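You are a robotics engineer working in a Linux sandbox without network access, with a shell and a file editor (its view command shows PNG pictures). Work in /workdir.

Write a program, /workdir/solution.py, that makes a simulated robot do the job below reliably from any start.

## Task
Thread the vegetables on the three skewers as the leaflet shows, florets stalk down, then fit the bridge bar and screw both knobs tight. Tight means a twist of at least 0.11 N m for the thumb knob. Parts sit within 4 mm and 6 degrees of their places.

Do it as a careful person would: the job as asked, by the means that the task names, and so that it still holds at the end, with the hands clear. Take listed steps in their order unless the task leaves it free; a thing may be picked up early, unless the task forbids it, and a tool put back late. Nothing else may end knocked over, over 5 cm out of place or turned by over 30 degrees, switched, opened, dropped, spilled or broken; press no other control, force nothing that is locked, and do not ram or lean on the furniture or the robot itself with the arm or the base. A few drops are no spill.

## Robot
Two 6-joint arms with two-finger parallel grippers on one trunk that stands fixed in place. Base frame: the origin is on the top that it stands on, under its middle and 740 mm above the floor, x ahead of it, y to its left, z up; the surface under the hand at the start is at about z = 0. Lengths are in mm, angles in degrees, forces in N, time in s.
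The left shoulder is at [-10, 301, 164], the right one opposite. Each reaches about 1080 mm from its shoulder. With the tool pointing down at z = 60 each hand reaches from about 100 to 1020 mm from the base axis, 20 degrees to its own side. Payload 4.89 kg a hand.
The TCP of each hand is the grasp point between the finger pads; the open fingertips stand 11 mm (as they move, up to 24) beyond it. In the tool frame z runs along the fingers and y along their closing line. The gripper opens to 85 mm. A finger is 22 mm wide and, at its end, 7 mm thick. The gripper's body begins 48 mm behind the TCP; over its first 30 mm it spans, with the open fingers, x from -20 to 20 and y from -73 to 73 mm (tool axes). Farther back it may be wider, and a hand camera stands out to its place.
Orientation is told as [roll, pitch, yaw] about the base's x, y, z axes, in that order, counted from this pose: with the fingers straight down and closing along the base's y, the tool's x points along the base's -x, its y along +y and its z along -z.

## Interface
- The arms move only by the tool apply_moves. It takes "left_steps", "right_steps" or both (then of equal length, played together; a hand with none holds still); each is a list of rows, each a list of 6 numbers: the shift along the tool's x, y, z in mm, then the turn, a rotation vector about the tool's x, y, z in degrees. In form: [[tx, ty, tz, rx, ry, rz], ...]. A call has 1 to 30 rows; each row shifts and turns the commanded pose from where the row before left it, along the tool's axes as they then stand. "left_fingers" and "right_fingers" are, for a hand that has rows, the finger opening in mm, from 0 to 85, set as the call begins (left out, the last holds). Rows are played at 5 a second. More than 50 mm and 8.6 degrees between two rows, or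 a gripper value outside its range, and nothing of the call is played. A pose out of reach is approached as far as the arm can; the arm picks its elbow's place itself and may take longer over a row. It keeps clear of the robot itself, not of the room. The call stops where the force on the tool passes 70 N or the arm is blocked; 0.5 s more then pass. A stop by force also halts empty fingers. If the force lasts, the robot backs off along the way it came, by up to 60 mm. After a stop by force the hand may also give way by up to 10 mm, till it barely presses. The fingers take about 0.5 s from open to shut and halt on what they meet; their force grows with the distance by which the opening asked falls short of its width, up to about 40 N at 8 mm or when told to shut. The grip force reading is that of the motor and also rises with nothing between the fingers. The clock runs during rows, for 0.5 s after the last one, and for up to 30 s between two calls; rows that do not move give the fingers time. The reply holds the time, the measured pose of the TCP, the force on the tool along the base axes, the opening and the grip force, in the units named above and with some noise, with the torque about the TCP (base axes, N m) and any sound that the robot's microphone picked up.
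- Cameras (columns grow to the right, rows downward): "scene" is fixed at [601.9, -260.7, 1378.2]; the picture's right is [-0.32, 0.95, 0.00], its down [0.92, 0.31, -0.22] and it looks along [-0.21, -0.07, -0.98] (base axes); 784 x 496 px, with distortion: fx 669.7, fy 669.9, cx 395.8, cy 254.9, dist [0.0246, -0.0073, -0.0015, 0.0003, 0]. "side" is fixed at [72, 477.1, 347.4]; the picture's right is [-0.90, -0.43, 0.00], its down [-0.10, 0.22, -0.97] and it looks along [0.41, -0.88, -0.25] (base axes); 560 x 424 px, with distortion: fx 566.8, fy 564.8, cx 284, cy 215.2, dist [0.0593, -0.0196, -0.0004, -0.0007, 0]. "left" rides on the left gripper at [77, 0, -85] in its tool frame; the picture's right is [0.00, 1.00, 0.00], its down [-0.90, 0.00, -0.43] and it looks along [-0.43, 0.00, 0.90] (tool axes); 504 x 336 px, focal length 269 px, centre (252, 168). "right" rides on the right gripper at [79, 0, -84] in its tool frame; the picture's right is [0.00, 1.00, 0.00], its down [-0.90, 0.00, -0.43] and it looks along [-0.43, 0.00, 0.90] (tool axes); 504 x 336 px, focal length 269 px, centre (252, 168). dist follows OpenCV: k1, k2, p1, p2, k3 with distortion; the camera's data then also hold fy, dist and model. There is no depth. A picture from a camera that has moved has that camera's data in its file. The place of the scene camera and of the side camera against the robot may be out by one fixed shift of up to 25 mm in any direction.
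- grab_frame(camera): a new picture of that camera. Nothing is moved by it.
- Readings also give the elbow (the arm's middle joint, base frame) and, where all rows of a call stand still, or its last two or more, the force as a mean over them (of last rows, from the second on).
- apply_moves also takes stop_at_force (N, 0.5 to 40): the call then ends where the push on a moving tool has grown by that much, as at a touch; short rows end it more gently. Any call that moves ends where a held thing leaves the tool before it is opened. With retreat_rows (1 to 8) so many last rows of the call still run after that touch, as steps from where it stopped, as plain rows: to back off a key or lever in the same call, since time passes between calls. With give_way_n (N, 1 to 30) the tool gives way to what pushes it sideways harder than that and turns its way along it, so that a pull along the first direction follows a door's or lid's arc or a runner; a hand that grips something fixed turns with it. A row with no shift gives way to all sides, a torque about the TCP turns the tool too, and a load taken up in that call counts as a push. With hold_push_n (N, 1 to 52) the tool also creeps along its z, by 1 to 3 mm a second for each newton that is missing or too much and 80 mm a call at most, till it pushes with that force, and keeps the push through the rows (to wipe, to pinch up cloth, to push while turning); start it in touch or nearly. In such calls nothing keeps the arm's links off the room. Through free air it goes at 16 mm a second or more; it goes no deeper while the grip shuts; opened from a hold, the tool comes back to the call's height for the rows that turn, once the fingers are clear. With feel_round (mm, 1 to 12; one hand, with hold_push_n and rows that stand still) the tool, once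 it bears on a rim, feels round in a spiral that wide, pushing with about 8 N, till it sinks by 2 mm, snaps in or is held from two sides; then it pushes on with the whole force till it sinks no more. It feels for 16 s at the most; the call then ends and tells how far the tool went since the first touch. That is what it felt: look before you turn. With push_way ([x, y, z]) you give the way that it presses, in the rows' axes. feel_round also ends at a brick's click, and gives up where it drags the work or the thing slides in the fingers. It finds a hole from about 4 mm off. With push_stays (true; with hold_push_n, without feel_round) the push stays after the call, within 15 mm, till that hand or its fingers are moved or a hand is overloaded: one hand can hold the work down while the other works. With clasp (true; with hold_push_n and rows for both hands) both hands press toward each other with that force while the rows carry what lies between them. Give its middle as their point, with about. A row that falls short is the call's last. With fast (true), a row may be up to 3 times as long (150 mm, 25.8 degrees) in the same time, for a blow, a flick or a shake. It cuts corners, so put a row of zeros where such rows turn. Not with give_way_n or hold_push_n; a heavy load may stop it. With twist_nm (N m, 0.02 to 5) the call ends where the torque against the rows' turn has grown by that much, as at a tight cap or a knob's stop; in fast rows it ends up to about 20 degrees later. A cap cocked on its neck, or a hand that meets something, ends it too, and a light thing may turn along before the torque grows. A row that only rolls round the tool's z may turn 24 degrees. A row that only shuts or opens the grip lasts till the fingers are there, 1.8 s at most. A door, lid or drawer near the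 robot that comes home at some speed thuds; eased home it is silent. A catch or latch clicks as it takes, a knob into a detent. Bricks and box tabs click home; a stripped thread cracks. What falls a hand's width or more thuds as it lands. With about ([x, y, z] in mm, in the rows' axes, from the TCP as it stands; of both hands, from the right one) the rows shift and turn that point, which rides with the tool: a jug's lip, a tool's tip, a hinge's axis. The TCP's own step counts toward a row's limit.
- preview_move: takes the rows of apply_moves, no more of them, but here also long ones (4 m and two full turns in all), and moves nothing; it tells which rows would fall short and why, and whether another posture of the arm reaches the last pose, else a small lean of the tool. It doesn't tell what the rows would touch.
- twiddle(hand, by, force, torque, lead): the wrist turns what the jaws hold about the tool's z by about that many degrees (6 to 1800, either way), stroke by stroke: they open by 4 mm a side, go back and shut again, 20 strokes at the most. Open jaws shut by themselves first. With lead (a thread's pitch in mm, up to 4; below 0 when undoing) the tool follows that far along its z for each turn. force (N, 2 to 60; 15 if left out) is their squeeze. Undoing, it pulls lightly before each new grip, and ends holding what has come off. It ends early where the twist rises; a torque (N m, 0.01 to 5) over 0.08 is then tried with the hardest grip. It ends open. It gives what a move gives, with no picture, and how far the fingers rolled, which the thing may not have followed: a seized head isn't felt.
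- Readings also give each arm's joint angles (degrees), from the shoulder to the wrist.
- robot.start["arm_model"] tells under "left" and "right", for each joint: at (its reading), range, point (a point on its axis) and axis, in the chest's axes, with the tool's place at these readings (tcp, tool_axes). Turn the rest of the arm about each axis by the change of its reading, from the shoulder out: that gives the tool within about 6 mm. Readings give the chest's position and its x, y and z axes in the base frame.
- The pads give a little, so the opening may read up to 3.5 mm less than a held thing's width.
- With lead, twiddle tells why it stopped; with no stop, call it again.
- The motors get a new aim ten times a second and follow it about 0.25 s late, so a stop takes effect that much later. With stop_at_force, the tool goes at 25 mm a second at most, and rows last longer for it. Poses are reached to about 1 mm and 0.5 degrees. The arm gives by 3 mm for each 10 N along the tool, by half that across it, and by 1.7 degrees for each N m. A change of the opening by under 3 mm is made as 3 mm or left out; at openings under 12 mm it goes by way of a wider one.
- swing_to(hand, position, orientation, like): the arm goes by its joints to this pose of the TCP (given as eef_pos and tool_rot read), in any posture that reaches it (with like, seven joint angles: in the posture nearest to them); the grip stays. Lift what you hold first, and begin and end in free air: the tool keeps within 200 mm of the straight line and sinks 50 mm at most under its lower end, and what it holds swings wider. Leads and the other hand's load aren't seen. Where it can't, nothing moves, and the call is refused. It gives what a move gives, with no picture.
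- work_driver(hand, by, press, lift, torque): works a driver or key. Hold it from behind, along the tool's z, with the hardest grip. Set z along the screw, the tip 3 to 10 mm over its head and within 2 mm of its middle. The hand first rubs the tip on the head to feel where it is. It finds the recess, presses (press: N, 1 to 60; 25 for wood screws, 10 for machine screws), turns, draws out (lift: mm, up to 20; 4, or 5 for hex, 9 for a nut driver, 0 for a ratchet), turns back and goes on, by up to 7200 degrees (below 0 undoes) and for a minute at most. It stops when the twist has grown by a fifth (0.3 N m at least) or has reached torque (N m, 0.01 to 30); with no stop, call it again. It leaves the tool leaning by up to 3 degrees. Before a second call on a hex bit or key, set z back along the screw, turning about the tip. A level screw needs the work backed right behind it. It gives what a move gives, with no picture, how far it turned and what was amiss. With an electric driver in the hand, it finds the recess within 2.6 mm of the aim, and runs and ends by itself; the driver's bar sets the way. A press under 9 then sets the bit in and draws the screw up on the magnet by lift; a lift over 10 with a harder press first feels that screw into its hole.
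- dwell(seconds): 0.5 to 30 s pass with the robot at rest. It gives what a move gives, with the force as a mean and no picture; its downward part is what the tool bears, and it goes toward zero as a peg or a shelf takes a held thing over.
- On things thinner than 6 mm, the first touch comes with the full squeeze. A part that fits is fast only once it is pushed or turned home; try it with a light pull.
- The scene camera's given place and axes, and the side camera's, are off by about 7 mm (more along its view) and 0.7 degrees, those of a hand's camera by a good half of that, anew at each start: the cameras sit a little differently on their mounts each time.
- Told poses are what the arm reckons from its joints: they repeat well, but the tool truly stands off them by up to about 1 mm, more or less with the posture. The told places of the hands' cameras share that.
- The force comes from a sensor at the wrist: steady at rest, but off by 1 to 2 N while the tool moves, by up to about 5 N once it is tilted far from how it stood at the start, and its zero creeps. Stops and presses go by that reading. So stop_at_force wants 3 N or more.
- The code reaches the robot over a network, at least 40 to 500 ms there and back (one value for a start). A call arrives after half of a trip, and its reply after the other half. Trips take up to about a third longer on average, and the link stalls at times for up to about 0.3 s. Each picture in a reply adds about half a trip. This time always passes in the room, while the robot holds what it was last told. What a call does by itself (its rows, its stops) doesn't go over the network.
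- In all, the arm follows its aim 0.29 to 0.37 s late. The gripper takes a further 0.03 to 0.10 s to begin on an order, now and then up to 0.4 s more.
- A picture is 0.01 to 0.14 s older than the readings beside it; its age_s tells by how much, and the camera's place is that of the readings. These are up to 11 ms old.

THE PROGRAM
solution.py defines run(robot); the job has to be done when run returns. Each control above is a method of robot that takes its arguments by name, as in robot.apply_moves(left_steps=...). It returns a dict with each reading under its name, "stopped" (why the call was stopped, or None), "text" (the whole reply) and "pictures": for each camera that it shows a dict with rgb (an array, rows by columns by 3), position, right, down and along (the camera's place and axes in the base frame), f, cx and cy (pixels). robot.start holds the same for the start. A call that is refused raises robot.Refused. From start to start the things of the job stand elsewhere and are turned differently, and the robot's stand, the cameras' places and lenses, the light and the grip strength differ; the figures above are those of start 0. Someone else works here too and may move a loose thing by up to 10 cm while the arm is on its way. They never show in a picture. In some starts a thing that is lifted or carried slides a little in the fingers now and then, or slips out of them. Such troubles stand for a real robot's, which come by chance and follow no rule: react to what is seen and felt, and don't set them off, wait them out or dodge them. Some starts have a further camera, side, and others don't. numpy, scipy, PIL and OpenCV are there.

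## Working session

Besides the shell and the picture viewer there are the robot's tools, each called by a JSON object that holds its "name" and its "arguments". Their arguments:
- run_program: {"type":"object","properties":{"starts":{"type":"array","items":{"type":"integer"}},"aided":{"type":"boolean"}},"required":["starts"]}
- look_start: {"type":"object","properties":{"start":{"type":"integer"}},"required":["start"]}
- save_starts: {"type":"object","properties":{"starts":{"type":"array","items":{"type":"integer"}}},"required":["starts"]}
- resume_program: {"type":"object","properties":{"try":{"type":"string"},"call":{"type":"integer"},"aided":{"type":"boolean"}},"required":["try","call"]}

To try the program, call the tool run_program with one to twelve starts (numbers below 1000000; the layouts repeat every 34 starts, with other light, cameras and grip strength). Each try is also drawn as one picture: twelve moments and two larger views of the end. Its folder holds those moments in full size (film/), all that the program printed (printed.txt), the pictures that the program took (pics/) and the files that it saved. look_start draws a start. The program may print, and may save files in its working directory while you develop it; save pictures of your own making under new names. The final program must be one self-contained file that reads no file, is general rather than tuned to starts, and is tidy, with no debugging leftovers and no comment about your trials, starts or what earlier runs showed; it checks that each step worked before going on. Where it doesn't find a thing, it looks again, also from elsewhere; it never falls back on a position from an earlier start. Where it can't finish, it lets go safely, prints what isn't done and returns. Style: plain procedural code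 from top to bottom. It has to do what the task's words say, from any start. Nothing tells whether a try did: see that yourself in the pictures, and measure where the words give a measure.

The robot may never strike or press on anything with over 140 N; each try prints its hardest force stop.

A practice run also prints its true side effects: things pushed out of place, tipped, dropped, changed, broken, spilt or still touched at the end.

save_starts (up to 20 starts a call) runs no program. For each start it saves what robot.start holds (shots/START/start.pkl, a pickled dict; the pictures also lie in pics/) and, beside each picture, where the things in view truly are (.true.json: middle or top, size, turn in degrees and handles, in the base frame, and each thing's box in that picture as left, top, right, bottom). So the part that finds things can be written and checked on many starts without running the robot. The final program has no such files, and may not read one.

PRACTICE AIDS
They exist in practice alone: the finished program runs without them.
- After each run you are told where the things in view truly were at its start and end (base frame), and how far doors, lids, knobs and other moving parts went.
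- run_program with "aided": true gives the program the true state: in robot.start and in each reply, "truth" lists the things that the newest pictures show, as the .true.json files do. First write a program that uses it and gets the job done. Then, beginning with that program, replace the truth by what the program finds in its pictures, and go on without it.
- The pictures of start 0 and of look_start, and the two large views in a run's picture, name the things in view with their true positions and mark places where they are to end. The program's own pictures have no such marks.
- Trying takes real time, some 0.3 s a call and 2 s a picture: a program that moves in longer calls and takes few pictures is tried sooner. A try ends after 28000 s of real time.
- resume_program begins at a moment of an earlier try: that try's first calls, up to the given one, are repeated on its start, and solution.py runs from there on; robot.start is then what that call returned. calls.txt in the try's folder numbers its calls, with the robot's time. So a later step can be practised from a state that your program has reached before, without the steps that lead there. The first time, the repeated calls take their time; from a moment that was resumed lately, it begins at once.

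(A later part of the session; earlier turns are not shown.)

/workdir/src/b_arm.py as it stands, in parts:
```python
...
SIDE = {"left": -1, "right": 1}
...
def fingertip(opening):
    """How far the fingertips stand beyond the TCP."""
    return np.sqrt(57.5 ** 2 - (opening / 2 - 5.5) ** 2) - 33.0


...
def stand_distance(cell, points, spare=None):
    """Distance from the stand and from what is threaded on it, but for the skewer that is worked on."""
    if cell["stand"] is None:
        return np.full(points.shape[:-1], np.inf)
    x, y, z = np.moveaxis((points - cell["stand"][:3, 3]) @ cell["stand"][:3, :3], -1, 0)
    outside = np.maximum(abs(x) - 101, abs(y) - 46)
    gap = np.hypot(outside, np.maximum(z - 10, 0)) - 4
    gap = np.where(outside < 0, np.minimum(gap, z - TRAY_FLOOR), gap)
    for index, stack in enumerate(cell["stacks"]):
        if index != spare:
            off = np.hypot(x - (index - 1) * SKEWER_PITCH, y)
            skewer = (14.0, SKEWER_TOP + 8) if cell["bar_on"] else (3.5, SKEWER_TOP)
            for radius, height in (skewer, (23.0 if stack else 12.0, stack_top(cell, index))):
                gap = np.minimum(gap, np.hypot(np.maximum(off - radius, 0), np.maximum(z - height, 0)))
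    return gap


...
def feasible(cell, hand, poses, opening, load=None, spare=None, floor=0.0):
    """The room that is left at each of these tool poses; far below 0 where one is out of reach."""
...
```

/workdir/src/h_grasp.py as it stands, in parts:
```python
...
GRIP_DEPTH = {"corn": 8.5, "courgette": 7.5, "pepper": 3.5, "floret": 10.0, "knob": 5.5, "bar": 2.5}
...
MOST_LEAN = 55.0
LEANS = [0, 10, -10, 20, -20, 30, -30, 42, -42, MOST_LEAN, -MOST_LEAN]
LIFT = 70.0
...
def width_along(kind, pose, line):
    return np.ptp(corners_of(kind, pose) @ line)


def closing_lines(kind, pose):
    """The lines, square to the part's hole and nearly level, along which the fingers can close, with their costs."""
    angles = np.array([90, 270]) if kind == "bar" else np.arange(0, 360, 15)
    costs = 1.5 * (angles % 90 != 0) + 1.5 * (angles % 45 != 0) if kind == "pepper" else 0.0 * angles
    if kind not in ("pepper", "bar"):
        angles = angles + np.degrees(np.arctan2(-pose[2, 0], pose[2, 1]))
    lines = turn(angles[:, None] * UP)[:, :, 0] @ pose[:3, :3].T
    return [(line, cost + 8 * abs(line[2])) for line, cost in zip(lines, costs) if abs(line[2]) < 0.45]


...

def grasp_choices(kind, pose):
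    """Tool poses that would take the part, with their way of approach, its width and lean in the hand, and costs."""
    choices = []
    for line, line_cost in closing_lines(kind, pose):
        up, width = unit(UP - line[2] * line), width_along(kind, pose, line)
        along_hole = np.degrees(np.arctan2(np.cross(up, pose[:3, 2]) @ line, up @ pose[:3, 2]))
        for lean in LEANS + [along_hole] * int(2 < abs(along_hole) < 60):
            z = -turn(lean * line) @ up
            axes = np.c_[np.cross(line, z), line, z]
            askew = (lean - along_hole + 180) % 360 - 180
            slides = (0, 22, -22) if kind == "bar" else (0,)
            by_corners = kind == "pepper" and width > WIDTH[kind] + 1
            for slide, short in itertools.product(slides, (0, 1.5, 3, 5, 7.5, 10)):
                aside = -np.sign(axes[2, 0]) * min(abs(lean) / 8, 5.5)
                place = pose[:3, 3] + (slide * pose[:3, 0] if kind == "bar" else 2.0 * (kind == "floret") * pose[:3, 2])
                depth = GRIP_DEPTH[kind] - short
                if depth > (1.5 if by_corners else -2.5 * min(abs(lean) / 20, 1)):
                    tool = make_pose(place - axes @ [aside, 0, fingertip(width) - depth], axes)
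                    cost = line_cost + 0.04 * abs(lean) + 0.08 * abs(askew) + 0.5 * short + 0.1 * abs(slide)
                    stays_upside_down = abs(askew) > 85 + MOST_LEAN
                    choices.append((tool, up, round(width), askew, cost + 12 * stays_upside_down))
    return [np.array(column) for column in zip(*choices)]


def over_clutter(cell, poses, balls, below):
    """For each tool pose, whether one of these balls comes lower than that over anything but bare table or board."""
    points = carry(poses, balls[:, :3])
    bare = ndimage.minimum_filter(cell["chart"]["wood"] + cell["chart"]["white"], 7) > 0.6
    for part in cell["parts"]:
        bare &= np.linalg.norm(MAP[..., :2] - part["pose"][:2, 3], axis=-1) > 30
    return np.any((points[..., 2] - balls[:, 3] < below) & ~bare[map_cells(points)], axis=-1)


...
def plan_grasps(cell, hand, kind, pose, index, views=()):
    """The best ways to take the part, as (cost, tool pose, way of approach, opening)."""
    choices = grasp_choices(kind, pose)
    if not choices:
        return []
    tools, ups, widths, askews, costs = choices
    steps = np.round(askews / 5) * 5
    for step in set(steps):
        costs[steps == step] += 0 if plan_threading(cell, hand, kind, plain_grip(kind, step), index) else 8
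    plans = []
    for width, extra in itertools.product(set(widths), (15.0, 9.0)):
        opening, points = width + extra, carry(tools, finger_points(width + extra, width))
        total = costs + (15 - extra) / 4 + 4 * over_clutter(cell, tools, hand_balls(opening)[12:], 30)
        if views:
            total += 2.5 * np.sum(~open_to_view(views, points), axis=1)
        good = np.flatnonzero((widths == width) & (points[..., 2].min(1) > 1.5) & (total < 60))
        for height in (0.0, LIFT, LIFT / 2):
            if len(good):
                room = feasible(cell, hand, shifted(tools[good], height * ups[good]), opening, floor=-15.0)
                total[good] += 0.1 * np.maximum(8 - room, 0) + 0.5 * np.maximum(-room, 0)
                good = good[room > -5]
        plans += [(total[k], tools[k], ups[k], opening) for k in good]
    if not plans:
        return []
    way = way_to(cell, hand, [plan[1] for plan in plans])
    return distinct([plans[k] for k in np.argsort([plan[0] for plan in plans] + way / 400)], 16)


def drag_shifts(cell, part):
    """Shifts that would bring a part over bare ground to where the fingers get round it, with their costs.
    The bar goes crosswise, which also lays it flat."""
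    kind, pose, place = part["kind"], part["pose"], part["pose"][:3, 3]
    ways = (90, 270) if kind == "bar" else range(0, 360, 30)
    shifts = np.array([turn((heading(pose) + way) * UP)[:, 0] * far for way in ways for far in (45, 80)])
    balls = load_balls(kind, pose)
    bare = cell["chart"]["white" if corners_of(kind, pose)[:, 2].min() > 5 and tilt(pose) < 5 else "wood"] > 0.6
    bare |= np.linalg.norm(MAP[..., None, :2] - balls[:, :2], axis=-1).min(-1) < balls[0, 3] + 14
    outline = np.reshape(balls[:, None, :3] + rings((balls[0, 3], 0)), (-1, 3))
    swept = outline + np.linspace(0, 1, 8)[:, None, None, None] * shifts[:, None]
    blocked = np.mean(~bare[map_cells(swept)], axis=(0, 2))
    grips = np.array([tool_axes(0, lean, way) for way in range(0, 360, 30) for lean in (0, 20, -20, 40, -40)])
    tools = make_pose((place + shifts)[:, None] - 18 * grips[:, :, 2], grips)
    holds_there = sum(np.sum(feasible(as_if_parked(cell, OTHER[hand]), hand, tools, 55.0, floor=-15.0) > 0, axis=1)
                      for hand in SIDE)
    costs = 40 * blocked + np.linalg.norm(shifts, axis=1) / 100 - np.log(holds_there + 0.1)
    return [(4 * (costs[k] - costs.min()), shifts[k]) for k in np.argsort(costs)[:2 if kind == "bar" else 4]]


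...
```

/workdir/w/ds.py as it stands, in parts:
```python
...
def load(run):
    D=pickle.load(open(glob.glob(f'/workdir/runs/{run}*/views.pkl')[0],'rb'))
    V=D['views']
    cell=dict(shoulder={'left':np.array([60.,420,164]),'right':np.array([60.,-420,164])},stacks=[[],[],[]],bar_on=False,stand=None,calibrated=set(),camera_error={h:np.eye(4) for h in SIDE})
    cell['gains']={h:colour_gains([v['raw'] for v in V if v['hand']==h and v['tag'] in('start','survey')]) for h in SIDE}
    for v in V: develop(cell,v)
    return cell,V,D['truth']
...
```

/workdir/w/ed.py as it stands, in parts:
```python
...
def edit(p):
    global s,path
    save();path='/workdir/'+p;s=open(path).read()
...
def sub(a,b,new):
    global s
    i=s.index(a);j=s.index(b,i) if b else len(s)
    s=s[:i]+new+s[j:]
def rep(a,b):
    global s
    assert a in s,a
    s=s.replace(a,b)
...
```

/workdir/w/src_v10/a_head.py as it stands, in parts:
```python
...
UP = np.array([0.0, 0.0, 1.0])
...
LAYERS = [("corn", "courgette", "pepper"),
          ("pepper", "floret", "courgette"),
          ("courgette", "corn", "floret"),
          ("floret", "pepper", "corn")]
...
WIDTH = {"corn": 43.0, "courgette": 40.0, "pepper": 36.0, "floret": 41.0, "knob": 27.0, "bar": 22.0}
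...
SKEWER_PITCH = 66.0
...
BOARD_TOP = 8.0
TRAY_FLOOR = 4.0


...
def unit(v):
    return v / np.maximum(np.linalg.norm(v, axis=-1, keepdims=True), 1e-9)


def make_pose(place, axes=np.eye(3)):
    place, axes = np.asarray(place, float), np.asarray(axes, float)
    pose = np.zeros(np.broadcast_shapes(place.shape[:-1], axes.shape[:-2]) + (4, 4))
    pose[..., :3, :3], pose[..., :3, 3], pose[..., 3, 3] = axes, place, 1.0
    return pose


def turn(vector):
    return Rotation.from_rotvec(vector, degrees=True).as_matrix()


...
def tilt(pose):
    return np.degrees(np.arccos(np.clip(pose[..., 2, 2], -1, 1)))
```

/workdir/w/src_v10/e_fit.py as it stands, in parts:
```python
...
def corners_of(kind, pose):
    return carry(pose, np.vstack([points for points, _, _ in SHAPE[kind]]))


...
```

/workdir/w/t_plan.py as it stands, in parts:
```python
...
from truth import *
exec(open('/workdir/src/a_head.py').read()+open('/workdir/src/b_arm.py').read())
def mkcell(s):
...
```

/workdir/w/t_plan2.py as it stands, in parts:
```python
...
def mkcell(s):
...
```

```bash
cd /workdir && cat src/c_view.py | sed -n 95,176p; cat src/e_fit.py | sed -n 1,60p; for s in 0 52 47; do python3 - <<EOF
import pickle
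D=pickle.load(open('runs/049_start$s/views.pkl','rb'))
import numpy as np
V=D['views'];v=V[-1]
for v in V[-60::20]:
    print($s,v['stacks'],v['job'],[(t['name'][:6],t['centre'],t['tilt'],t['yaw']) for t in v['all'] or [] if np.linalg.norm(np.array(t['centre'][:2])-v['stand'][:2,3])<110])
EOF
done
```

```text
                     * ramp(blue - red, 0.2, 0.13) * ramp(green, 0.15, 0.09)),
            "metal": ramp(abs(green), 0.1, 0.05) * ramp(abs(red), 0.12, 0.07) * ramp(light, 35, 55)}
    maps["flesh"] = maps["pale"] * ramp(green, 0.11, 0.16)
    maps["courgette"] = np.maximum(maps["peel"], maps["flesh"] * ramp(red + 0.13 * blue, 0.025, 0.005))
    maps["floret"] = maps["pale"] * ramp(green, 0.17, 0.12)
    maps["knob"] = np.maximum(maps["knob"], ramp(light, 45, 30) * ramp(abs(green), 0.25, 0.15))
    maps["glare"] = 0.7 * glare * (1 - yellow)
    for name in ("pale", "flesh", "courgette", "floret"):
        maps[name] = np.maximum(maps[name], maps["glare"])
    return maps


def develop(cell, view):
    """Works out all that a view holds from its raw picture, by what is known of the camera by now."""
    hand = view["hand"]
    view["eye"] = view["told"] @ cell["camera_error"][hand]
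    gains = cell["gains"][hand].astype(np.float32)
    view["rgb"] = np.minimum(view["raw"] * gains, 255 * gains.min())
    view["maps"] = colour_maps(view["rgb"], ramp(cv2.blur(view["rgb"][..., 1], (3, 3)) / gains.min(), 240, 250))
    view["tone"] = np.sqrt(cv2.GaussianBlur(view["raw"] * gains, (0, 0), 0.6))
    view["free"] = clear_of_robot(view, view["arms"] + MAST, 5 if hand in cell["calibrated"] else 25)


def look(cell, hand):
    return make_view(cell, hand, cell["robot"].grab_frame(camera=hand)["pictures"][hand])


def close_up(cell, hand):
    """A picture of something so near that only the fingers can hide it."""
    view = look(cell, hand)
    return dict(view, free=clear_of_robot(view, []))


def sight_is_free(cell, hand, joints, target):
    """For rows of joint angles: whether nothing big stands between the hand's camera and the target."""
    pose, links = arm_links(cell, hand, joints)
    eye = (pose @ cell["mount"][hand])[:, :3, 3]
    line = target + np.linspace(0.12, 0.9, 12)[:, None] * (eye - target)[:, None]
    gap = room_distance(cell, line)
    if cell["stand"] is not None and np.linalg.norm(target - cell["stand"][:3, 3]) > 75:
        gap = np.minimum(gap, stand_distance(cell, line) + 6)
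    for end, other_end, radius in links[:4] + arm_links(cell, OTHER[hand], joints_of(cell, OTHER[hand]))[1]:
        gap = np.minimum(gap, rod_distance(line, end[:, None], other_end[:, None]) - radius)
    return gap.min(axis=1) > 14


def viewpoints(cell, hand, target, away, earlier=(), slant=25.0):
    """Tool poses that show the target from a side other than the earlier views', the handiest first."""
    mount = cell["mount"][hand]
    axes = np.array([tool_axes(roll, pitch, yaw) for yaw in range(-180, 180, 20) for pitch in (-35, -18, 0, 22, 45)
                     for roll in (-25, 0, 25)])
    spots = unit(np.array([[x, y, 1.0] for x in (-0.4, 0, 0.4) for y in (-0.25, 0.0)])) * away
    ways = (axes @ mount[:3, :3] @ spots.T).transpose(0, 2, 1).reshape(-1, 3)
    off_middle = np.tile(np.linalg.norm(spots[:, :2], axis=1) / away, len(axes))
    axes = np.repeat(axes, len(spots), axis=0)
    poses = make_pose(target - ways - axes @ mount[:3, 3], axes)
    joints, good = solve_joints(cell, hand, poses)
    steep = np.degrees(np.arccos(-ways[:, 2] / away))
    cost = (np.linalg.norm((joints - joints_of(cell, hand)) * JOINT_SWEEP, axis=1) / 25 + abs(steep - slant)
            + 15 * off_middle + 0.2 * np.degrees(np.arccos(np.clip(-axes[:, 2, 2], -1, 1))))
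    for view in earlier:
        apart = np.degrees(np.arccos(np.clip(unit(ways) @ unit(target - view["eye"][:3, 3]), -1, 1)))
        cost += 2.5 * np.maximum(42 - apart, 0)
    order = np.array([k for k in np.argsort(cost) if good[k] and steep[k] < 58], int)
    for first in range(0, len(order), 400):
        some = order[first:first + 400]
        good = ((clearance(cell, hand, joints[some], 85.0, floor=52.0) > 5)
                & sight_is_free(cell, hand, joints[some], target))
        if good.any():
            return poses[some][good]
    return poses[:0]


def look_at(cell, hand, target, away, earlier=(), slant=25.0, fingers=85.0, load=None):
    """Takes a picture of the target from about so far away, or from farther where there is no room."""
    for farther in (0, 60, 140):
        for pose in viewpoints(cell, hand, target, away + farther, earlier, slant)[:32:8]:
            if travel(cell, hand, pose, fingers, load):
                return look(cell, hand)
    return None


# ---------------------------------------------------------------- fitting a shape to its edges in the pictures

def rings(*levels, x=0.0, half=(0.0, 0.0)):
    """Points on circles (radius, z) round the z axis; with half, on rectangles with corners that round."""
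    angle = (np.arange(32) + 0.5) * np.pi / 16
    way = np.c_[np.cos(angle), np.sin(angle)]
    return np.vstack([np.c_[radius * way + np.sign(way) * half + [x, 0], np.full(32, z)] for radius, z in levels])


def both_faces(radius, z, material, role, **shape):
    return [(rings((radius, side * z), **shape), material, role) for side in (1, -1)]


# Each shape is a list of convex pieces: their points, their material, and what they are.
SHAPE = {
    "corn": [(rings((19.6, -11), (20.8, -8), (20.8, 8), (19.6, 11)), "corn", "body")]
    + both_faces(15.3, 11, "pale", "face") + both_faces(3.7, 11, "pale", "hole"),
    "courgette": [(rings((19.5, -10), (19.5, 10)), "courgette", "body")]
    + both_faces(19.0, 10, "flesh", "face") + both_faces(3.7, 10, "pale", "hole"),
    "pepper": [(rings((5.5, -6), (7.5, -3), (7.5, 2), (4.5, 6), half=(10.3, 10.3)), "pepper", "body")]
    + both_faces(0.8, 6, "pepper", "hole", half=(2.7, 2.7)),
    "floret": [(rings((14, -6), (18, -3), (19.3, 2), (18, 7), (14, 12), (7, 15.5)), "floret", "body"),
               (rings((10.5, -16), (11.5, -8)), "pale", "body"), (rings((3.9, 15.5)), "pale", "hole"),
               (rings((3.9, -16)), "pale", "hole"), (rings((10.5, -16)), "flesh", "face")],
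    "knob": [(rings((13.3, -8.5), (13.3, 7), (9, 8.5)), "knob", "body")],
    "bar": both_faces(0.1, 5, "metal", "face", half=(81.9, 10.9))
    + [hole for x in (-SKEWER_PITCH, 0, SKEWER_PITCH) for hole in both_faces(3.9, 5, "metal", "hole", x=x)],
    "bar on edge": both_faces(0.1, 11, "metal", "face", half=(81.9, 4.9)),
    "stand": [(rings((14.5, 15.7), half=(90.8, 35.8)), "tray", "body")]}


def corners_of(kind, pose):
    return carry(pose, np.vstack([points for points, _, _ in SHAPE[kind]]))


def contours(kind, pose, view):
    """Where the shape's edges should show: points on them, their outward directions, material and role."""
    found, hulls = [], []
    eye = (view["eye"][:3, 3] - pose[:3, 3]) @ pose[:3, :3]
    for points, material, role in SHAPE[kind]:
        if role != "body" and unit(eye - points.mean(0))[2] * np.sign(points[0, 2]) < 0.3:
            continue
        points = carry(pose, points)
        pixels = project(view, points).astype(np.float32)
        order = cv2.convexHull(pixels, returnPoints=False)[:, 0]
        sides = pixels[np.roll(order, -1)] - pixels[order]
        run = np.r_[0, np.cumsum(np.linalg.norm(sides, axis=1) + 1e-6)]
        count = int(np.clip(run[-1] / 4, 12, 140))
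        marks = (np.arange(count) + 0.5) * run[-1] / count
        side = np.searchsorted(run, marks) - 1
        share = ((marks - run[side]) / np.diff(run)[side])[:, None]
        points = (1 - share) * points[order[side]] + share * points[np.roll(order, -1)[side]]
        found.append((points, unit(sides[side] @ [[0, -1], [1, 0]]), material, role))
        hulls.append(pixels[order] if role == "body" else None)
    for number, (points, outward, material, role) in enumerate(found):
        pixels = project(view, points)
        shown = np.min([sample(view["free"], pixels + step * outward) for step in (-3, 3)], axis=0) > 0.9
        for other, hull in enumerate(hulls):
            if role == "body" and hull is not None and other != number:
                shown &= [cv2.pointPolygonTest(hull, pixel, False) < 0 for pixel in (pixels + 2 * outward).tolist()]
0 [['corn'], ['courgette'], ['pepper']] ('pepper', 0) [('roasti', [353.0, -418.0, 62.0], 0, -101.0), ('courge', [353.0, -417.0, 26.0], 0, 172.0), ('corn c', [365.0, -353.0, 27.0], 0, 159.0), ('pepper', [340.0, -483.0, 22.0], 0, 170.0)]
0 [['corn'], ['courgette'], ['pepper']] ('pepper', 0) [('roasti', [335.0, -412.0, 62.0], 0, -94.0), ('courge', [335.0, -413.0, 26.0], 0, 172.0), ('corn c', [340.0, -346.0, 27.0], 0, 166.0), ('pepper', [314.0, -383.0, 14.0], 180, 116.0), ('pepper', [330.0, -479.0, 22.0], 0, 177.0)]
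0 [['corn'], ['courgette'], ['pepper']] ('pepper', 0) [('roasti', [321.0, -409.0, 62.0], 0, -89.0), ('courge', [321.0, -410.0, 26.0], 0, 175.0), ('corn c', [320.0, -342.0, 27.0], 0, 171.0), ('pepper', [296.0, -382.0, 14.0], 180, 113.0), ('pepper', [322.0, -475.0, 22.0], 0, -178.0)]
52 [['corn'], ['courgette'], []] ('pepper', 2) [('roasti', [368.0, -240.0, 62.0], 0, -90.0), ('courge', [368.0, -239.0, 26.0], 0, 121.0), ('corn c', [368.0, -173.0, 27.0], 0, -17.0), ('pepper', [368.0, -305.0, 116.0], 0, -91.0)]
52 [['corn'], ['courgette'], ['pepper']] ('pepper', 0) [('roasti', [368.0, -240.0, 62.0], 0, -90.0), ('courge', [369.0, -241.0, 26.0], 0, 116.0), ('corn c', [368.0, -173.0, 27.0], 0, -18.0), ('pepper', [368.0, -305.0, 22.0], 0, -91.0), ('pepper', [346.0, -211.0, 14.0], 180, -63.0)]
52 [['corn'], ['courgette'], ['pepper']] ('pepper', 0) [('roasti', [291.0, -222.0, 62.0], 0, -69.0), ('courge', [292.0, -222.0, 26.0], 0, 150.0), ('corn c', [266.0, -159.0, 27.0], 0, 4.0), ('pepper', [315.0, -282.0, 22.0], 0, -69.0), ('pepper', [254.0, -202.0, 14.0], 180, -60.0)]
47 [['corn', 'pepper'], ['courgette'], ['pepper']] ('floret', 1) [('roasti', [368.0, -540.0, 62.0], 0, -90.0), ('pepper', [367.0, -473.0, 44.0], 0, -166.0), ('cored ', [392.0, -509.0, 25.0], 56, 100.0), ('pepper', [369.0, -607.0, 22.0], 0, -89.0), ('courge', [368.0, -541.0, 26.0], 0, 21.0), ('corn c', [368.0, -473.0, 27.0], 0, 80.0), ('bridge', [468.0, -565.0, 5.0], 0, -87.0)]
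47 [['corn', 'pepper'], ['courgette'], ['pepper']] ('floret', 1) [('roasti', [368.0, -540.0, 62.0], 0, -90.0), ('pepper', [367.0, -473.0, 44.0], 0, -166.0), ('cored ', [393.0, -508.0, 25.0], 56, 101.0), ('pepper', [369.0, -607.0, 22.0], 0, -89.0), ('courge', [368.0, -541.0, 26.0], 0, 21.0), ('corn c', [368.0, -473.0, 27.0], 0, 80.0), ('bridge', [468.0, -565.0, 5.0], 0, -87.0)]
47 [['corn', 'pepper'], ['courgette'], ['pepper']] ('floret', 1) [('roasti', [368.0, -540.0, 62.0], 0, -90.0), ('pepper', [367.0, -473.0, 44.0], 0, -166.0), ('cored ', [392.0, -508.0, 25.0], 56, 101.0), ('pepper', [368.0, -607.0, 22.0], 0, -89.0), ('courge', [367.0, -541.0, 26.0], 0, 24.0), ('corn c', [367.0, -473.0, 27.0], 0, 80.0), ('bridge', [468.0, -565.0, 5.0], 0, -87.0)]
```

```bash
cd /workdir/w && cp -r ../src src_v11 && cat > e1.py <<'EOF'
from ed import *
edit('src/a_head.py')
rep('''TRAY_FLOOR = 4.0
''','''TRAY_FLOOR = 8.0
TRAY_RIM = (103.0, 48.0, 13.5)
''')
edit('src/b_arm.py')
rep('''    outside = np.maximum(abs(x) - 101, abs(y) - 46)
    gap = np.hypot(outside, np.maximum(z - 10, 0)) - 4
''','''    outside = np.maximum(abs(x) - TRAY_RIM[0], abs(y) - TRAY_RIM[1])
    gap = np.hypot(outside, np.maximum(z - TRAY_RIM[2], 0)) - 2.3
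''')
edit('src/h_grasp.py')
sub('def grasp_choices','def over_clutter','''def in_tray(cell, points):
    return np.all(abs((points - cell["stand"][:3, 3]) @ cell["stand"][:3, :2]) < TRAY_RIM[:2], axis=-1)


def grasp_choices(kind, pose, slides):
    """Tool poses that would take the part, with their way of approach, its width and lean in the hand, and costs.
    The fingers close on it by one of these slides to the side of its middle."""
    choices = []
    for line, line_cost in closing_lines(kind, pose):
        up, width = unit(UP - line[2] * line), width_along(kind, pose, line)
        along_hole = np.degrees(np.arctan2(np.cross(up, pose[:3, 2]) @ line, up @ pose[:3, 2]))
        by_corners = kind == "pepper" and width > WIDTH[kind] + 1
        places = pose[:3, 3] + 2.0 * (kind == "floret") * pose[:3, 2] + np.outer(slides, np.cross(line, up))
        for lean in LEANS + [along_hole] * int(2 < abs(along_hole) < 60):
            z = -turn(lean * line) @ up
            axes = np.c_[np.cross(line, z), line, z]
            askew = (lean - along_hole + 180) % 360 - 180
            aside = -np.sign(axes[2, 0]) * min(abs(lean) / 8, 5.5)
            stays_upside_down = abs(askew) > 85 + MOST_LEAN
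            cost = line_cost + 0.04 * abs(lean) + 0.08 * abs(askew) + 12 * stays_upside_down
            for (slide, place), short in itertools.product(zip(slides, places), (0, 1.5, 3, 5, 7.5, 10)):
                depth = GRIP_DEPTH[kind] - short
                if depth > (1.5 if by_corners else -2.5 * min(abs(lean) / 20, 1)):
                    tool = make_pose(place - axes @ [aside, 0, fingertip(width) - depth], axes)
                    off_middle = abs(slide) * (0.1 if kind == "bar" else 0.3)
                    choices.append((tool, up, round(width), askew, cost + 0.5 * short + off_middle))
    return [np.array(column) for column in zip(*choices)]


''')
rep('''    choices = grasp_choices(kind, pose)
''','''    cramped = in_tray(cell, pose[:3, 3])
    choices = grasp_choices(kind, pose, (0, 22, -22) if kind == "bar" else (0, 4, -4, 8, -8) if cramped else (0,))
''')
rep('''itertools.product(set(widths), (15.0, 9.0)):''','''itertools.product(set(widths), (15.0, 9.0, 5.0)[:2 + cramped]):''')
rep('''        good = np.flatnonzero((widths == width) & (points[..., 2].min(1) > 1.5) & (total < 60))
''','''        fingers_fit = np.minimum(points[..., 2] - 1.5, stand_distance(cell, points)).min(1) > 0
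        good = np.flatnonzero((widths == width) & fingers_fit & (total < 60))
''')
EOF
python3 e1.py; cat > t_pocket.py <<'EOF'
from ds import *
from t_plan2 import mkcell
import time
np.set_printoptions(precision=1,suppress=True,linewidth=200)
cell,T=mkcell(int(sys.argv[1]))
cell['parts']=[]
def pose(x,y,z,yaw,tl=0): return cell['stand']@make_pose([x,y,z],turn([0,0,yaw])@turn([tl,0,0]))
for n in (1,2,3):
  cell['stacks']=[[l[i] for l in LAYERS[:n]] for i in range(3)]
  for kind,P in [('pepper',(-29,-22,14,27)),('pepper',(-32,-27.4,14,9)),('pepper',(-33,28,14,0)),('pepper',(33,-25,14,45)),('corn',(33,-28,20,0,10)),('courgette',(33,26.5,18,0)),('floret',(-32,25,25,190,56)),('knob',(33,20,16.5,0)),('knob',(33,-32,16.5,0)),('knob',(90,30,16.5,0))]:
    t0=time.process_time();out=[]
    for h in SIDE:
        pl=plan_grasps(cell,h,kind,pose(*P),0)
        if pl:
            c,tool,up,op=pl[0];g=np.linalg.inv(tool)@pose(*P)
            out.append('%s %.1f lean %.0f grip %s op %.0f room %.1f'%(h[0],c,180-tilt(tool),g[:3,3],op,feasible(cell,h,tool,op,floor=-15.)))
    print(n,kind,P,'%.1fs'%(time.process_time()-t0),out,flush=True)
EOF
python3 t_pocket.py 18
```

```text
1 pepper (-29, -22, 14, 27) 0.4s []
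1 pepper (-32, -27.4, 14, 9) 0.4s []
1 pepper (-33, 28, 14, 0) 0.4s ['l 8.1 lean 20 grip [ 5.   0.  27.4] op 51 room 0.3', 'r 8.1 lean 20 grip [ 5.   0.  27.4] op 51 room 0.3']
1 pepper (33, -25, 14, 45) 0.4s []
1 corn (33, -28, 20, 0, 10) 1.2s ['l 6.5 lean 10 grip [-6.6  0.  20.3] op 56 room -0.7', 'r 6.5 lean 10 grip [-6.6  0.  20.3] op 56 room -0.7']
1 courgette (33, 26.5, 18, 0) 0.6s ['l 6.9 lean 0 grip [ 8.   0.  20.3] op 54 room -2.0', 'r 6.9 lean 0 grip [ 8.   0.  20.3] op 54 room -2.0']
1 floret (-32, 25, 25, 190, 56) 0.9s ['l 17.7 lean 38 grip [ 3.9  0.  26.2] op 44 room -3.2', 'r 17.7 lean 38 grip [ 3.9  0.  26.2] op 44 room -3.2']
1 knob (33, 20, 16.5, 0) 0.4s ['r 27.7 lean 42 grip [ 0.7  0.  31.3] op 42 room -4.5']
1 knob (33, -32, 16.5, 0) 0.5s ['l 4.5 lean 0 grip [-4.   0.  23.5] op 41 room 0.2', 'r 4.5 lean 0 grip [-4.   0.  23.5] op 41 room 0.2']
1 knob (90, 30, 16.5, 0) 0.8s ['l 3.9 lean 0 grip [ 0.   0.  23.5] op 41 room -1.0', 'r 3.9 lean 0 grip [ 0.   0.  23.5] op 41 room -1.0']
2 pepper (-29, -22, 14, 27) 0.4s []
2 pepper (-32, -27.4, 14, 9) 0.4s []
2 pepper (-33, 28, 14, 0) 0.4s ['l 8.8 lean 20 grip [ 5.   0.  27.4] op 51 room 0.3', 'r 8.8 lean 20 grip [ 5.   0.  27.4] op 51 room 0.3']
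2 pepper (33, -25, 14, 45) 0.4s []
2 corn (33, -28, 20, 0, 10) 1.2s ['l 7.7 lean 10 grip [-6.6  0.  20.3] op 56 room -0.7', 'r 7.7 lean 10 grip [-6.6  0.  20.3] op 56 room -0.7']
2 courgette (33, 26.5, 18, 0) 0.6s []
2 floret (-32, 25, 25, 190, 56) 0.9s []
2 knob (33, 20, 16.5, 0) 0.4s []
2 knob (33, -32, 16.5, 0) 0.5s ['l 6.1 lean 0 grip [-8.   0.  23.5] op 41 room 0.1', 'r 6.1 lean 0 grip [-8.   0.  23.5] op 41 room 0.1']
2 knob (90, 30, 16.5, 0) 0.7s ['l 3.9 lean 0 grip [ 0.   0.  23.5] op 41 room -1.0', 'r 3.9 lean 0 grip [ 0.   0.  23.5] op 41 room -1.0']
3 pepper (-29, -22, 14, 27) 0.4s []
3 pepper (-32, -27.4, 14, 9) 0.4s []
3 pepper (-33, 28, 14, 0) 0.4s ['l 9.3 lean 20 grip [ 5.   0.  27.4] op 51 room 0.3', 'r 9.3 lean 20 grip [ 5.   0.  27.4] op 51 room 0.3']
3 pepper (33, -25, 14, 45) 0.4s []
3 corn (33, -28, 20, 0, 10) 1.2s ['l 8.3 lean 10 grip [-6.6  0.  20.3] op 56 room -0.7', 'r 8.3 lean 10 grip [-6.6  0.  20.3] op 56 room -0.7']
3 courgette (33, 26.5, 18, 0) 0.6s []
3 floret (-32, 25, 25, 190, 56) 0.9s []
3 knob (33, 20, 16.5, 0) 0.4s []
3 knob (33, -32, 16.5, 0) 0.5s ['l 7.1 lean 0 grip [-8.   0.  18.5] op 41 room -4.6', 'r 7.1 lean 0 grip [-8.   0.  18.5] op 41 room -4.6']
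3 knob (90, 30, 16.5, 0) 0.7s ['l 3.9 lean 0 grip [ 0.   0.  23.5] op 41 room -1.0', 'r 3.9 lean 0 grip [ 0.   0.  23.5] op 41 room -1.0']
```

```bash
cd /workdir/w && cat > e1.py <<'EOF'
from ed import *
edit('src/h_grasp.py')
rep('''(0, 4, -4, 8, -8) if cramped else (0,))''','''range(-12, 13, 3) if cramped else (0,))''')
rep('''np.minimum(points[..., 2] - 1.5, stand_distance(cell, points)).min(1) > 0''','''np.minimum(points[..., 2] - 1.5, stand_distance(cell, points) + 0.5).min(1) > 0''')
EOF
python3 e1.py; python3 t_pocket.py 18 | cut -c1-110
```

```text
1 pepper (-29, -22, 14, 27) 1.5s ['l 11.3 lean 10 grip [-10.6  -0.   20.8] op 58 room -4.4', 'r 11.3 lean 10 g
1 pepper (-32, -27.4, 14, 9) 1.6s ['l 5.6 lean 0 grip [-3.   0.  21.2] op 51 room -5.0', 'r 5.6 lean 0 grip [-
1 pepper (-33, 28, 14, 0) 1.8s ['l 2.9 lean 0 grip [ 0.   0.  19.7] op 51 room -3.3', 'r 2.9 lean 0 grip [ 0. 
1 pepper (33, -25, 14, 45) 1.5s ['l 6.2 lean 0 grip [ 0.   0.  20.1] op 59 room -5.0', 'r 6.2 lean 0 grip [ 0.
1 corn (33, -28, 20, 0, 10) 4.8s ['l 4.1 lean 10 grip [ 0.  0. 14.] op 56 room -3.2', 'r 4.1 lean 10 grip [ 0.
1 courgette (33, 26.5, 18, 0) 3.9s ['l 3.2 lean 0 grip [ 0.   0.  15.3] op 54 room -3.8', 'r 3.2 lean 0 grip [
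1 floret (-32, 25, 25, 190, 56) 2.7s ['l 10.7 lean 32 grip [ 7.5 -0.  22.1] op 54 room -1.1', 'r 10.7 lean 32 
1 knob (33, 20, 16.5, 0) 4.1s ['l 6.6 lean 0 grip [12.   0.  18.5] op 41 room -3.7', 'r 6.6 lean 0 grip [12.  
1 knob (33, -32, 16.5, 0) 3.3s ['l 2.6 lean 0 grip [ 0.   0.  18.5] op 41 room -3.0', 'r 2.6 lean 0 grip [ 0. 
1 knob (90, 30, 16.5, 0) 3.1s ['l 3.9 lean 0 grip [ 3.   0.  18.5] op 41 room -3.4', 'r 3.9 lean 0 grip [ 3.  
2 pepper (-29, -22, 14, 27) 1.4s ['l 12.7 lean 10 grip [-10.6  -0.   22.3] op 58 room -4.2', 'r 12.7 lean 10 g
2 pepper (-32, -27.4, 14, 9) 1.5s ['l 7.5 lean 0 grip [-3.   0.  21.2] op 51 room -5.0', 'r 7.5 lean 0 grip [-
2 pepper (-33, 28, 14, 0) 1.6s ['l 7.3 lean 0 grip [12.   0.  22.7] op 51 room -1.5', 'r 7.3 lean 0 grip [12. 
2 pepper (33, -25, 14, 45) 1.4s ['l 7.3 lean 0 grip [ 3.   0.  20.1] op 59 room -4.4', 'r 7.3 lean 0 grip [ 3.
2 corn (33, -28, 20, 0, 10) 4.5s ['l 5.7 lean 10 grip [-7.6  0.  15.5] op 56 room -1.2', 'r 5.7 lean 10 grip [
2 courgette (33, 26.5, 18, 0) 3.7s ['l 7.0 lean 0 grip [12.   0.  15.3] op 54 room -3.3', 'r 7.0 lean 0 grip [
2 floret (-32, 25, 25, 190, 56) 2.4s ['l 11.3 lean 32 grip [ 7.5 -0.  22.1] op 54 room -1.1', 'r 11.3 lean 32 
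2 knob (33, 20, 16.5, 0) 3.9s ['l 19.7 lean 10 grip [10.6  0.  20.6] op 41 room -4.4', 'r 19.7 lean 10 grip [1
2 knob (33, -32, 16.5, 0) 3.0s ['l 6.4 lean 0 grip [-9.   0.  23.5] op 41 room -0.1', 'r 6.4 lean 0 grip [-9. 
2 knob (90, 30, 16.5, 0) 3.0s ['l 3.9 lean 0 grip [ 0.   0.  23.5] op 41 room -1.0', 'r 3.9 lean 0 grip [ 0.  
3 pepper (-29, -22, 14, 27) 1.3s ['l 15.7 lean 10 grip [-10.6  -0.   20.8] op 58 room -4.4', 'r 15.7 lean 10 g
3 pepper (-32, -27.4, 14, 9) 1.4s ['l 11.9 lean 20 grip [-8.8  0.  28.8] op 51 room -1.3', 'r 12.1 lean 10 gri
3 pepper (-33, 28, 14, 0) 1.6s ['l 8.5 lean 0 grip [12.   0.  19.7] op 51 room -4.7', 'r 8.5 lean 0 grip [12. 
3 pepper (33, -25, 14, 45) 1.4s ['l 11.2 lean 20 grip [-8.8  0.  22.7] op 59 room -2.4', 'r 12.3 lean 10 grip 
3 corn (33, -28, 20, 0, 10) 4.5s ['l 6.6 lean 10 grip [-7.6  0.  17. ] op 56 room -0.3', 'r 6.6 lean 10 grip [
3 courgette (33, 26.5, 18, 0) 3.6s ['l 9.7 lean 10 grip [ 7.6  0.  16.9] op 54 room -1.9', 'r 9.8 lean 20 grip
3 floret (-32, 25, 25, 190, 56) 2.5s ['l 11.8 lean 32 grip [ 7.5 -0.  22.1] op 54 room -1.1', 'r 11.8 lean 32 
3 knob (33, 20, 16.5, 0) 4.0s ['l 22.7 lean 30 grip [ 6.6  0.  32. ] op 41 room -1.4', 'r 22.7 lean 30 grip [ 
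3 knob (33, -32, 16.5, 0) 3.2s ['l 7.3 lean 0 grip [-9.  0. 20.] op 41 room -3.6', 'r 7.3 lean 0 grip [-9.  0.
3 knob (90, 30, 16.5, 0) 3.0s ['l 3.9 lean 0 grip [ 0.   0.  23.5] op 41 room -1.0', 'r 3.9 lean 0 grip [ 0.  
```

```bash
cd /workdir/w && cat > e1.py <<'EOF'
from ed import *
edit('src/h_grasp.py')
rep('''stand_distance(cell, points) + 0.5).min(1) > 0''','''stand_distance(cell, points)).min(1) > 0''')
EOF
python3 e1.py; python3 t_pocket.py 18 | cut -c1-110
```

```text
1 pepper (-29, -22, 14, 27) 0.6s []
1 pepper (-32, -27.4, 14, 9) 0.6s ['l 19.6 lean 55 grip [-0.3  0.  32. ] op 41 room -4.9']
1 pepper (-33, 28, 14, 0) 0.6s ['l 6.8 lean 0 grip [12.   0.  22.7] op 51 room -1.5', 'r 6.8 lean 0 grip [12. 
1 pepper (33, -25, 14, 45) 0.6s ['l 10.2 lean 20 grip [-8.8  0.  24.2] op 59 room -1.8']
1 corn (33, -28, 20, 0, 10) 1.6s ['l 4.6 lean 10 grip [-7.6  0.  15.5] op 56 room -1.2', 'r 4.6 lean 10 grip [
1 courgette (33, 26.5, 18, 0) 0.8s ['l 6.8 lean 0 grip [12.   0.  20.3] op 54 room 1.1', 'r 6.8 lean 0 grip [1
1 floret (-32, 25, 25, 190, 56) 1.0s ['l 13.0 lean 32 grip [ 7.5 -0.  28.1] op 54 room 1.2', 'r 13.0 lean 32 g
1 knob (33, 20, 16.5, 0) 0.7s ['r 26.7 lean 42 grip [ 3.7  0.  34. ] op 32 room -4.9']
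1 knob (33, -32, 16.5, 0) 0.8s ['l 4.7 lean 0 grip [-3.   0.  23.5] op 41 room -0.8', 'r 4.7 lean 0 grip [-3. 
1 knob (90, 30, 16.5, 0) 1.2s ['l 3.9 lean 0 grip [ 0.   0.  23.5] op 41 room -1.0', 'r 3.9 lean 0 grip [ 0.  
2 pepper (-29, -22, 14, 27) 0.5s []
2 pepper (-32, -27.4, 14, 9) 0.5s ['l 19.6 lean 55 grip [-0.3  0.  32. ] op 41 room -4.9']
2 pepper (-33, 28, 14, 0) 0.6s ['l 7.3 lean 0 grip [12.   0.  22.7] op 51 room -1.5', 'r 7.3 lean 0 grip [12. 
2 pepper (33, -25, 14, 45) 0.5s ['l 10.8 lean 20 grip [-8.8  0.  24.2] op 59 room -1.8']
2 corn (33, -28, 20, 0, 10) 1.4s ['l 5.7 lean 10 grip [-7.6  0.  15.5] op 56 room -1.2', 'r 5.7 lean 10 grip [
2 courgette (33, 26.5, 18, 0) 0.7s ['l 8.3 lean 0 grip [12.   0.  20.3] op 54 room -1.4', 'r 8.3 lean 0 grip [
2 floret (-32, 25, 25, 190, 56) 0.9s ['l 13.0 lean 32 grip [ 7.5 -0.  28.1] op 54 room 1.2', 'r 13.0 lean 32 g
2 knob (33, 20, 16.5, 0) 0.6s []
2 knob (33, -32, 16.5, 0) 0.8s ['l 6.4 lean 0 grip [-9.   0.  23.5] op 41 room -0.1', 'r 6.4 lean 0 grip [-9. 
2 knob (90, 30, 16.5, 0) 1.1s ['l 3.9 lean 0 grip [ 0.   0.  23.5] op 41 room -1.0', 'r 3.9 lean 0 grip [ 0.  
3 pepper (-29, -22, 14, 27) 0.5s []
3 pepper (-32, -27.4, 14, 9) 0.5s ['l 19.6 lean 55 grip [-0.3  0.  32. ] op 41 room -4.9']
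3 pepper (-33, 28, 14, 0) 0.6s ['l 8.5 lean 0 grip [12.   0.  19.7] op 51 room -4.7', 'r 8.5 lean 0 grip [12. 
3 pepper (33, -25, 14, 45) 0.5s ['l 11.5 lean 20 grip [-8.8  0.  24.2] op 59 room -1.8']
3 corn (33, -28, 20, 0, 10) 1.4s ['l 6.8 lean 10 grip [-7.6  0.  15.5] op 56 room -1.2', 'r 6.8 lean 10 grip [
3 courgette (33, 26.5, 18, 0) 0.7s ['l 10.0 lean 10 grip [10.6  0.  24.9] op 54 room 2.4', 'r 10.0 lean 20 gri
3 floret (-32, 25, 25, 190, 56) 1.0s ['l 13.5 lean 32 grip [ 7.5 -0.  28.1] op 54 room 1.2', 'r 13.5 lean 32 g
3 knob (33, 20, 16.5, 0) 0.6s []
3 knob (33, -32, 16.5, 0) 0.8s ['l 7.3 lean 0 grip [-9.  0. 20.] op 41 room -3.6', 'r 7.3 lean 0 grip [-9.  0.
3 knob (90, 30, 16.5, 0) 1.1s ['l 3.9 lean 0 grip [ 0.   0.  23.5] op 41 room -1.0', 'r 3.9 lean 0 grip [ 0.  
```

```bash
cd /workdir/w && cat > e1.py <<'EOF'
from ed import *
edit('src/h_grasp.py')
rep('''def closing_lines(kind, pose):''','''def closing_lines(kind, pose, step):''')
rep('''else np.arange(0, 360, 15)
    costs = 1.5''','''else np.arange(0, 360, step)
    costs = 1.5''')
sub('def grasp_choices','def over_clutter','''def grasp_choices(kind, pose, cramped):
    """Tool poses that would take the part, with their way of approach, its width and lean in the hand, and costs.
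    Where it lies cramped, more closing lines are tried, and the fingers may close beside its middle."""
    choices, slides = [], (0, 22, -22) if kind == "bar" else np.arange(-14, 15, 2) if cramped else (0,)
    for line, line_cost in closing_lines(kind, pose, 5 if cramped else 15):
        up, width = unit(UP - line[2] * line), width_along(kind, pose, line)
        along_hole = np.degrees(np.arctan2(np.cross(up, pose[:3, 2]) @ line, up @ pose[:3, 2]))
        by_corners = kind == "pepper" and width > WIDTH[kind] + 1
        places = pose[:3, 3] + 2.0 * (kind == "floret") * pose[:3, 2] + np.outer(slides, np.cross(up, line))
        for lean in LEANS + [along_hole] * int(2 < abs(along_hole) < 60):
            z = -turn(lean * line) @ up
            axes = np.c_[np.cross(line, z), line, z]
            askew = (lean - along_hole + 180) % 360 - 180
            aside = -np.sign(axes[2, 0]) * min(abs(lean) / 8, 5.5)
            stays_upside_down = abs(askew) > 85 + MOST_LEAN
            cost = line_cost + 0.04 * abs(lean) + 0.08 * abs(askew) + 12 * stays_upside_down
            for (slide, place), short in itertools.product(zip(slides, places), (0, 1.5, 3, 5, 7.5, 10)):
                depth = GRIP_DEPTH[kind] - short
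                on_pads = kind == "bar" or abs(aside - slide * np.cos(np.radians(lean))) < 9
                if on_pads and depth > (1.5 if by_corners else -2.5 * min(abs(lean) / 20, 1)):
                    tool = make_pose(place - axes @ [aside, 0, fingertip(width) - depth], axes)
                    choices.append((tool, up, round(width), askew, cost + 0.5 * short + 0.1 * abs(slide)))
    return [np.array(column) for column in zip(*choices)]


''')
rep('''    choices = grasp_choices(kind, pose, (0, 22, -22) if kind == "bar" else range(-12, 13, 3) if cramped else (0,))
''','''    choices = grasp_choices(kind, pose, cramped)
''')
EOF
python3 e1.py; python3 t_pocket.py 18 | cut -c1-110
```

```text
1 pepper (-29, -22, 14, 27) 3.5s []
1 pepper (-32, -27.4, 14, 9) 3.5s ['l 8.9 lean 30 grip [-8.4  0.  31.7] op 51 room -1.0']
1 pepper (-33, 28, 14, 0) 3.4s ['l 6.5 lean 20 grip [ 5.   0.  27.4] op 51 room 0.3', 'r 6.5 lean 20 grip [ 5.
1 pepper (33, -25, 14, 45) 3.4s ['l 7.8 lean 20 grip [-8.8  0.  24.2] op 59 room -1.8']
1 corn (33, -28, 20, 0, 10) 4.3s ['l 4.9 lean 10 grip [-6.6  0.  20.3] op 56 room -0.7', 'r 4.9 lean 10 grip [
1 courgette (33, 26.5, 18, 0) 2.1s ['l 4.3 lean 10 grip [ 8.6  0.  18.5] op 54 room -0.9', 'r 4.3 lean 10 grip
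1 floret (-32, 25, 25, 190, 56) 2.0s ['l 9.7 lean 32 grip [ 9.2 -0.  24.6] op 54 room -1.8', 'r 9.7 lean 32 gr
1 knob (33, 20, 16.5, 0) 2.7s ['l 19.9 lean 30 grip [ 8.4  0.  33. ] op 31 room 1.4', 'r 19.9 lean 30 grip [ 8
1 knob (33, -32, 16.5, 0) 2.8s ['l 3.7 lean 0 grip [-4.   0.  23.5] op 41 room 0.2', 'r 3.7 lean 0 grip [-4.  
1 knob (90, 30, 16.5, 0) 4.4s ['l 3.5 lean 0 grip [ 2.   0.  23.5] op 42 room 0.4', 'r 3.5 lean 0 grip [ 2.   
2 pepper (-29, -22, 14, 27) 2.9s []
2 pepper (-32, -27.4, 14, 9) 2.9s ['l 9.5 lean 30 grip [-8.4  0.  31.7] op 51 room -1.0']
2 pepper (-33, 28, 14, 0) 2.9s ['l 7.2 lean 20 grip [ 5.   0.  27.4] op 51 room 0.3', 'r 7.2 lean 20 grip [ 5.
2 pepper (33, -25, 14, 45) 2.9s ['l 8.4 lean 20 grip [-8.8  0.  24.2] op 59 room -1.8']
2 corn (33, -28, 20, 0, 10) 3.7s ['l 5.6 lean 20 grip [-6.9  0.  20.4] op 56 room 0.2', 'r 6.1 lean 10 grip [-
2 courgette (33, 26.5, 18, 0) 2.0s ['l 5.4 lean 10 grip [ 8.6  0.  18.5] op 54 room -0.9', 'r 5.4 lean 10 grip
2 floret (-32, 25, 25, 190, 56) 1.8s ['l 10.0 lean 32 grip [ 9.2 -0.  24.6] op 54 room -1.8', 'r 10.0 lean 32 
2 knob (33, 20, 16.5, 0) 2.4s ['l 20.6 lean 30 grip [ 8.4  0.  33. ] op 31 room 1.4', 'r 20.6 lean 30 grip [ 8
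2 knob (33, -32, 16.5, 0) 2.7s ['l 4.4 lean 0 grip [ 8.   0.  23.5] op 42 room -0.2', 'r 4.5 lean 0 grip [-8. 
2 knob (90, 30, 16.5, 0) 4.2s ['l 3.5 lean 0 grip [ 2.   0.  23.5] op 42 room 0.3', 'r 3.5 lean 0 grip [ 2.   
3 pepper (-29, -22, 14, 27) 2.9s []
3 pepper (-32, -27.4, 14, 9) 2.9s ['l 9.8 lean 30 grip [-8.4  0.  31.7] op 51 room -1.0']
3 pepper (-33, 28, 14, 0) 2.8s ['l 7.7 lean 20 grip [ 5.   0.  27.4] op 51 room 0.3', 'r 7.7 lean 20 grip [ 5.
3 pepper (33, -25, 14, 45) 2.8s ['l 9.1 lean 20 grip [-8.8  0.  24.2] op 59 room -1.8']
3 corn (33, -28, 20, 0, 10) 3.5s ['l 6.2 lean 20 grip [-6.9  0.  20.4] op 56 room 0.2', 'r 6.7 lean 10 grip [-
3 courgette (33, 26.5, 18, 0) 1.9s ['l 6.5 lean 10 grip [ 8.6  0.  18.5] op 54 room -0.9', 'r 6.5 lean 10 grip
3 floret (-32, 25, 25, 190, 56) 1.7s ['l 10.3 lean 32 grip [ 9.2 -0.  24.6] op 54 room -1.8', 'r 10.3 lean 32 
3 knob (33, 20, 16.5, 0) 2.4s ['l 20.9 lean 30 grip [ 8.4  0.  33. ] op 31 room 1.4', 'r 20.9 lean 30 grip [ 8
3 knob (33, -32, 16.5, 0) 2.6s ['l 5.5 lean 0 grip [-8.   0.  18.5] op 41 room -4.6', 'r 5.5 lean 0 grip [-8. 
3 knob (90, 30, 16.5, 0) 4.0s ['l 3.5 lean 0 grip [ 2.   0.  23.5] op 42 room 0.3', 'r 3.5 lean 0 grip [ 2.   
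```

```bash
cd /workdir/w && cat > e1.py <<'EOF'
from ed import *
edit('src/h_grasp.py')
rep('''        fingers_fit = np.minimum(points[..., 2] - 1.5, stand_distance(cell, points)).min(1) > 0
        good = np.flatnonzero((widths == width) & fingers_fit & (total < 60))
        for height in (0.0, LIFT, LIFT / 2):
''','''        good = np.flatnonzero((widths == width) & (points[..., 2].min(1) > 1.5) & (total < 60))
        for height in (0.0, LIFT, LIFT / 2):
            good = good[np.all(stand_distance(cell, points[good] + height * ups[good, None]) > 0, axis=1)]
''')
rep('''    The bar goes crosswise, which also lays it flat."""
    kind, pose, place = part["kind"], part["pose"], part["pose"][:3, 3]
''','''    The bar goes crosswise, which also lays it flat. What lies within the tray goes to its rim, between two skewers."""
    kind, pose, place = part["kind"], part["pose"], part["pose"][:3, 3]
    if kind != "bar" and in_tray(cell, corners_of(kind, pose)).all():
        own = np.linalg.solve(cell["stand"], pose[:, 3])[:2]
        nook = np.sign(own) * [SKEWER_PITCH / 2, TRAY_RIM[1] + 2 - WIDTH[kind] / 2]
        return [(0.0, cell["stand"][:3, :2] @ (nook - own))]
''')
EOF
python3 e1.py; python3 t_pocket.py 18 | cut -c1-110 | head -10; grep -n "floret" ../runs/049_start64/log.txt | head -5;  grep -E "===|NOT THERE|drag [lr]|take (left|right)|STOP \['(take|drag)|measure_part floret" ../runs/049_start64/log.txt | sed -n '/=== floret on 0/,$p' | cut -c1-150 | tail -40
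```

```text
1 pepper (-29, -22, 14, 27) 1.5s []
1 pepper (-32, -27.4, 14, 9) 1.5s ['l 8.9 lean 30 grip [-8.4  0.  31.7] op 51 room -1.0']
1 pepper (-33, 28, 14, 0) 1.5s ['l 6.5 lean 20 grip [ 5.   0.  27.4] op 51 room 0.3', 'r 6.5 lean 20 grip [ 5.
1 pepper (33, -25, 14, 45) 1.4s ['l 7.8 lean 20 grip [-8.8  0.  24.2] op 59 room -1.8']
1 corn (33, -28, 20, 0, 10) 3.3s ['l 4.9 lean 10 grip [-6.6  0.  20.3] op 56 room -0.7', 'r 4.9 lean 10 grip [
1 courgette (33, 26.5, 18, 0) 2.0s ['l 4.3 lean 10 grip [ 8.6  0.  18.5] op 54 room -0.9', 'r 4.3 lean 10 grip
1 floret (-32, 25, 25, 190, 56) 1.7s ['l 9.7 lean 32 grip [ 9.2 -0.  24.6] op 54 room -1.8', 'r 9.7 lean 32 gr
1 knob (33, 20, 16.5, 0) 2.0s ['l 19.9 lean 30 grip [ 8.4  0.  33. ] op 31 room 1.4', 'r 19.9 lean 30 grip [ 8
1 knob (33, -32, 16.5, 0) 2.3s ['l 3.7 lean 0 grip [-4.   0.  23.5] op 41 room 0.2', 'r 3.7 lean 0 grip [-4.  
1 knob (90, 30, 16.5, 0) 3.9s ['l 3.5 lean 0 grip [ 2.   0.  23.5] op 42 room 0.4', 'r 3.5 lean 0 grip [ 2.   
3:  71   54  survey True wall -642.0 leaflets [[534.0, -456.0, -30.0], [579.0, 264.0, 522.0]] parts {'corn': 3, 'courgette': 3, 'pepper': 4, 'floret': 3, 'knob': 6, 'bar': 6}
316: 804  701  === floret on 1
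319: 814  710    measure_part floret [ 479. -346.   16.] tilt 0.0 yaw -40.4 score 0.69 v[108, 109] err [-0.  1.  0.] true tilt 0 yaw -131.0
349: 863  752    measure_part floret [ 371.9 -363.6   16.7] tilt 52.8 yaw 168.9 score 0.80 v[117, 118] err [ 0.9  1.4 -0.3] true tilt 56 yaw -65.0
622:1417 1298  === floret on 2
```

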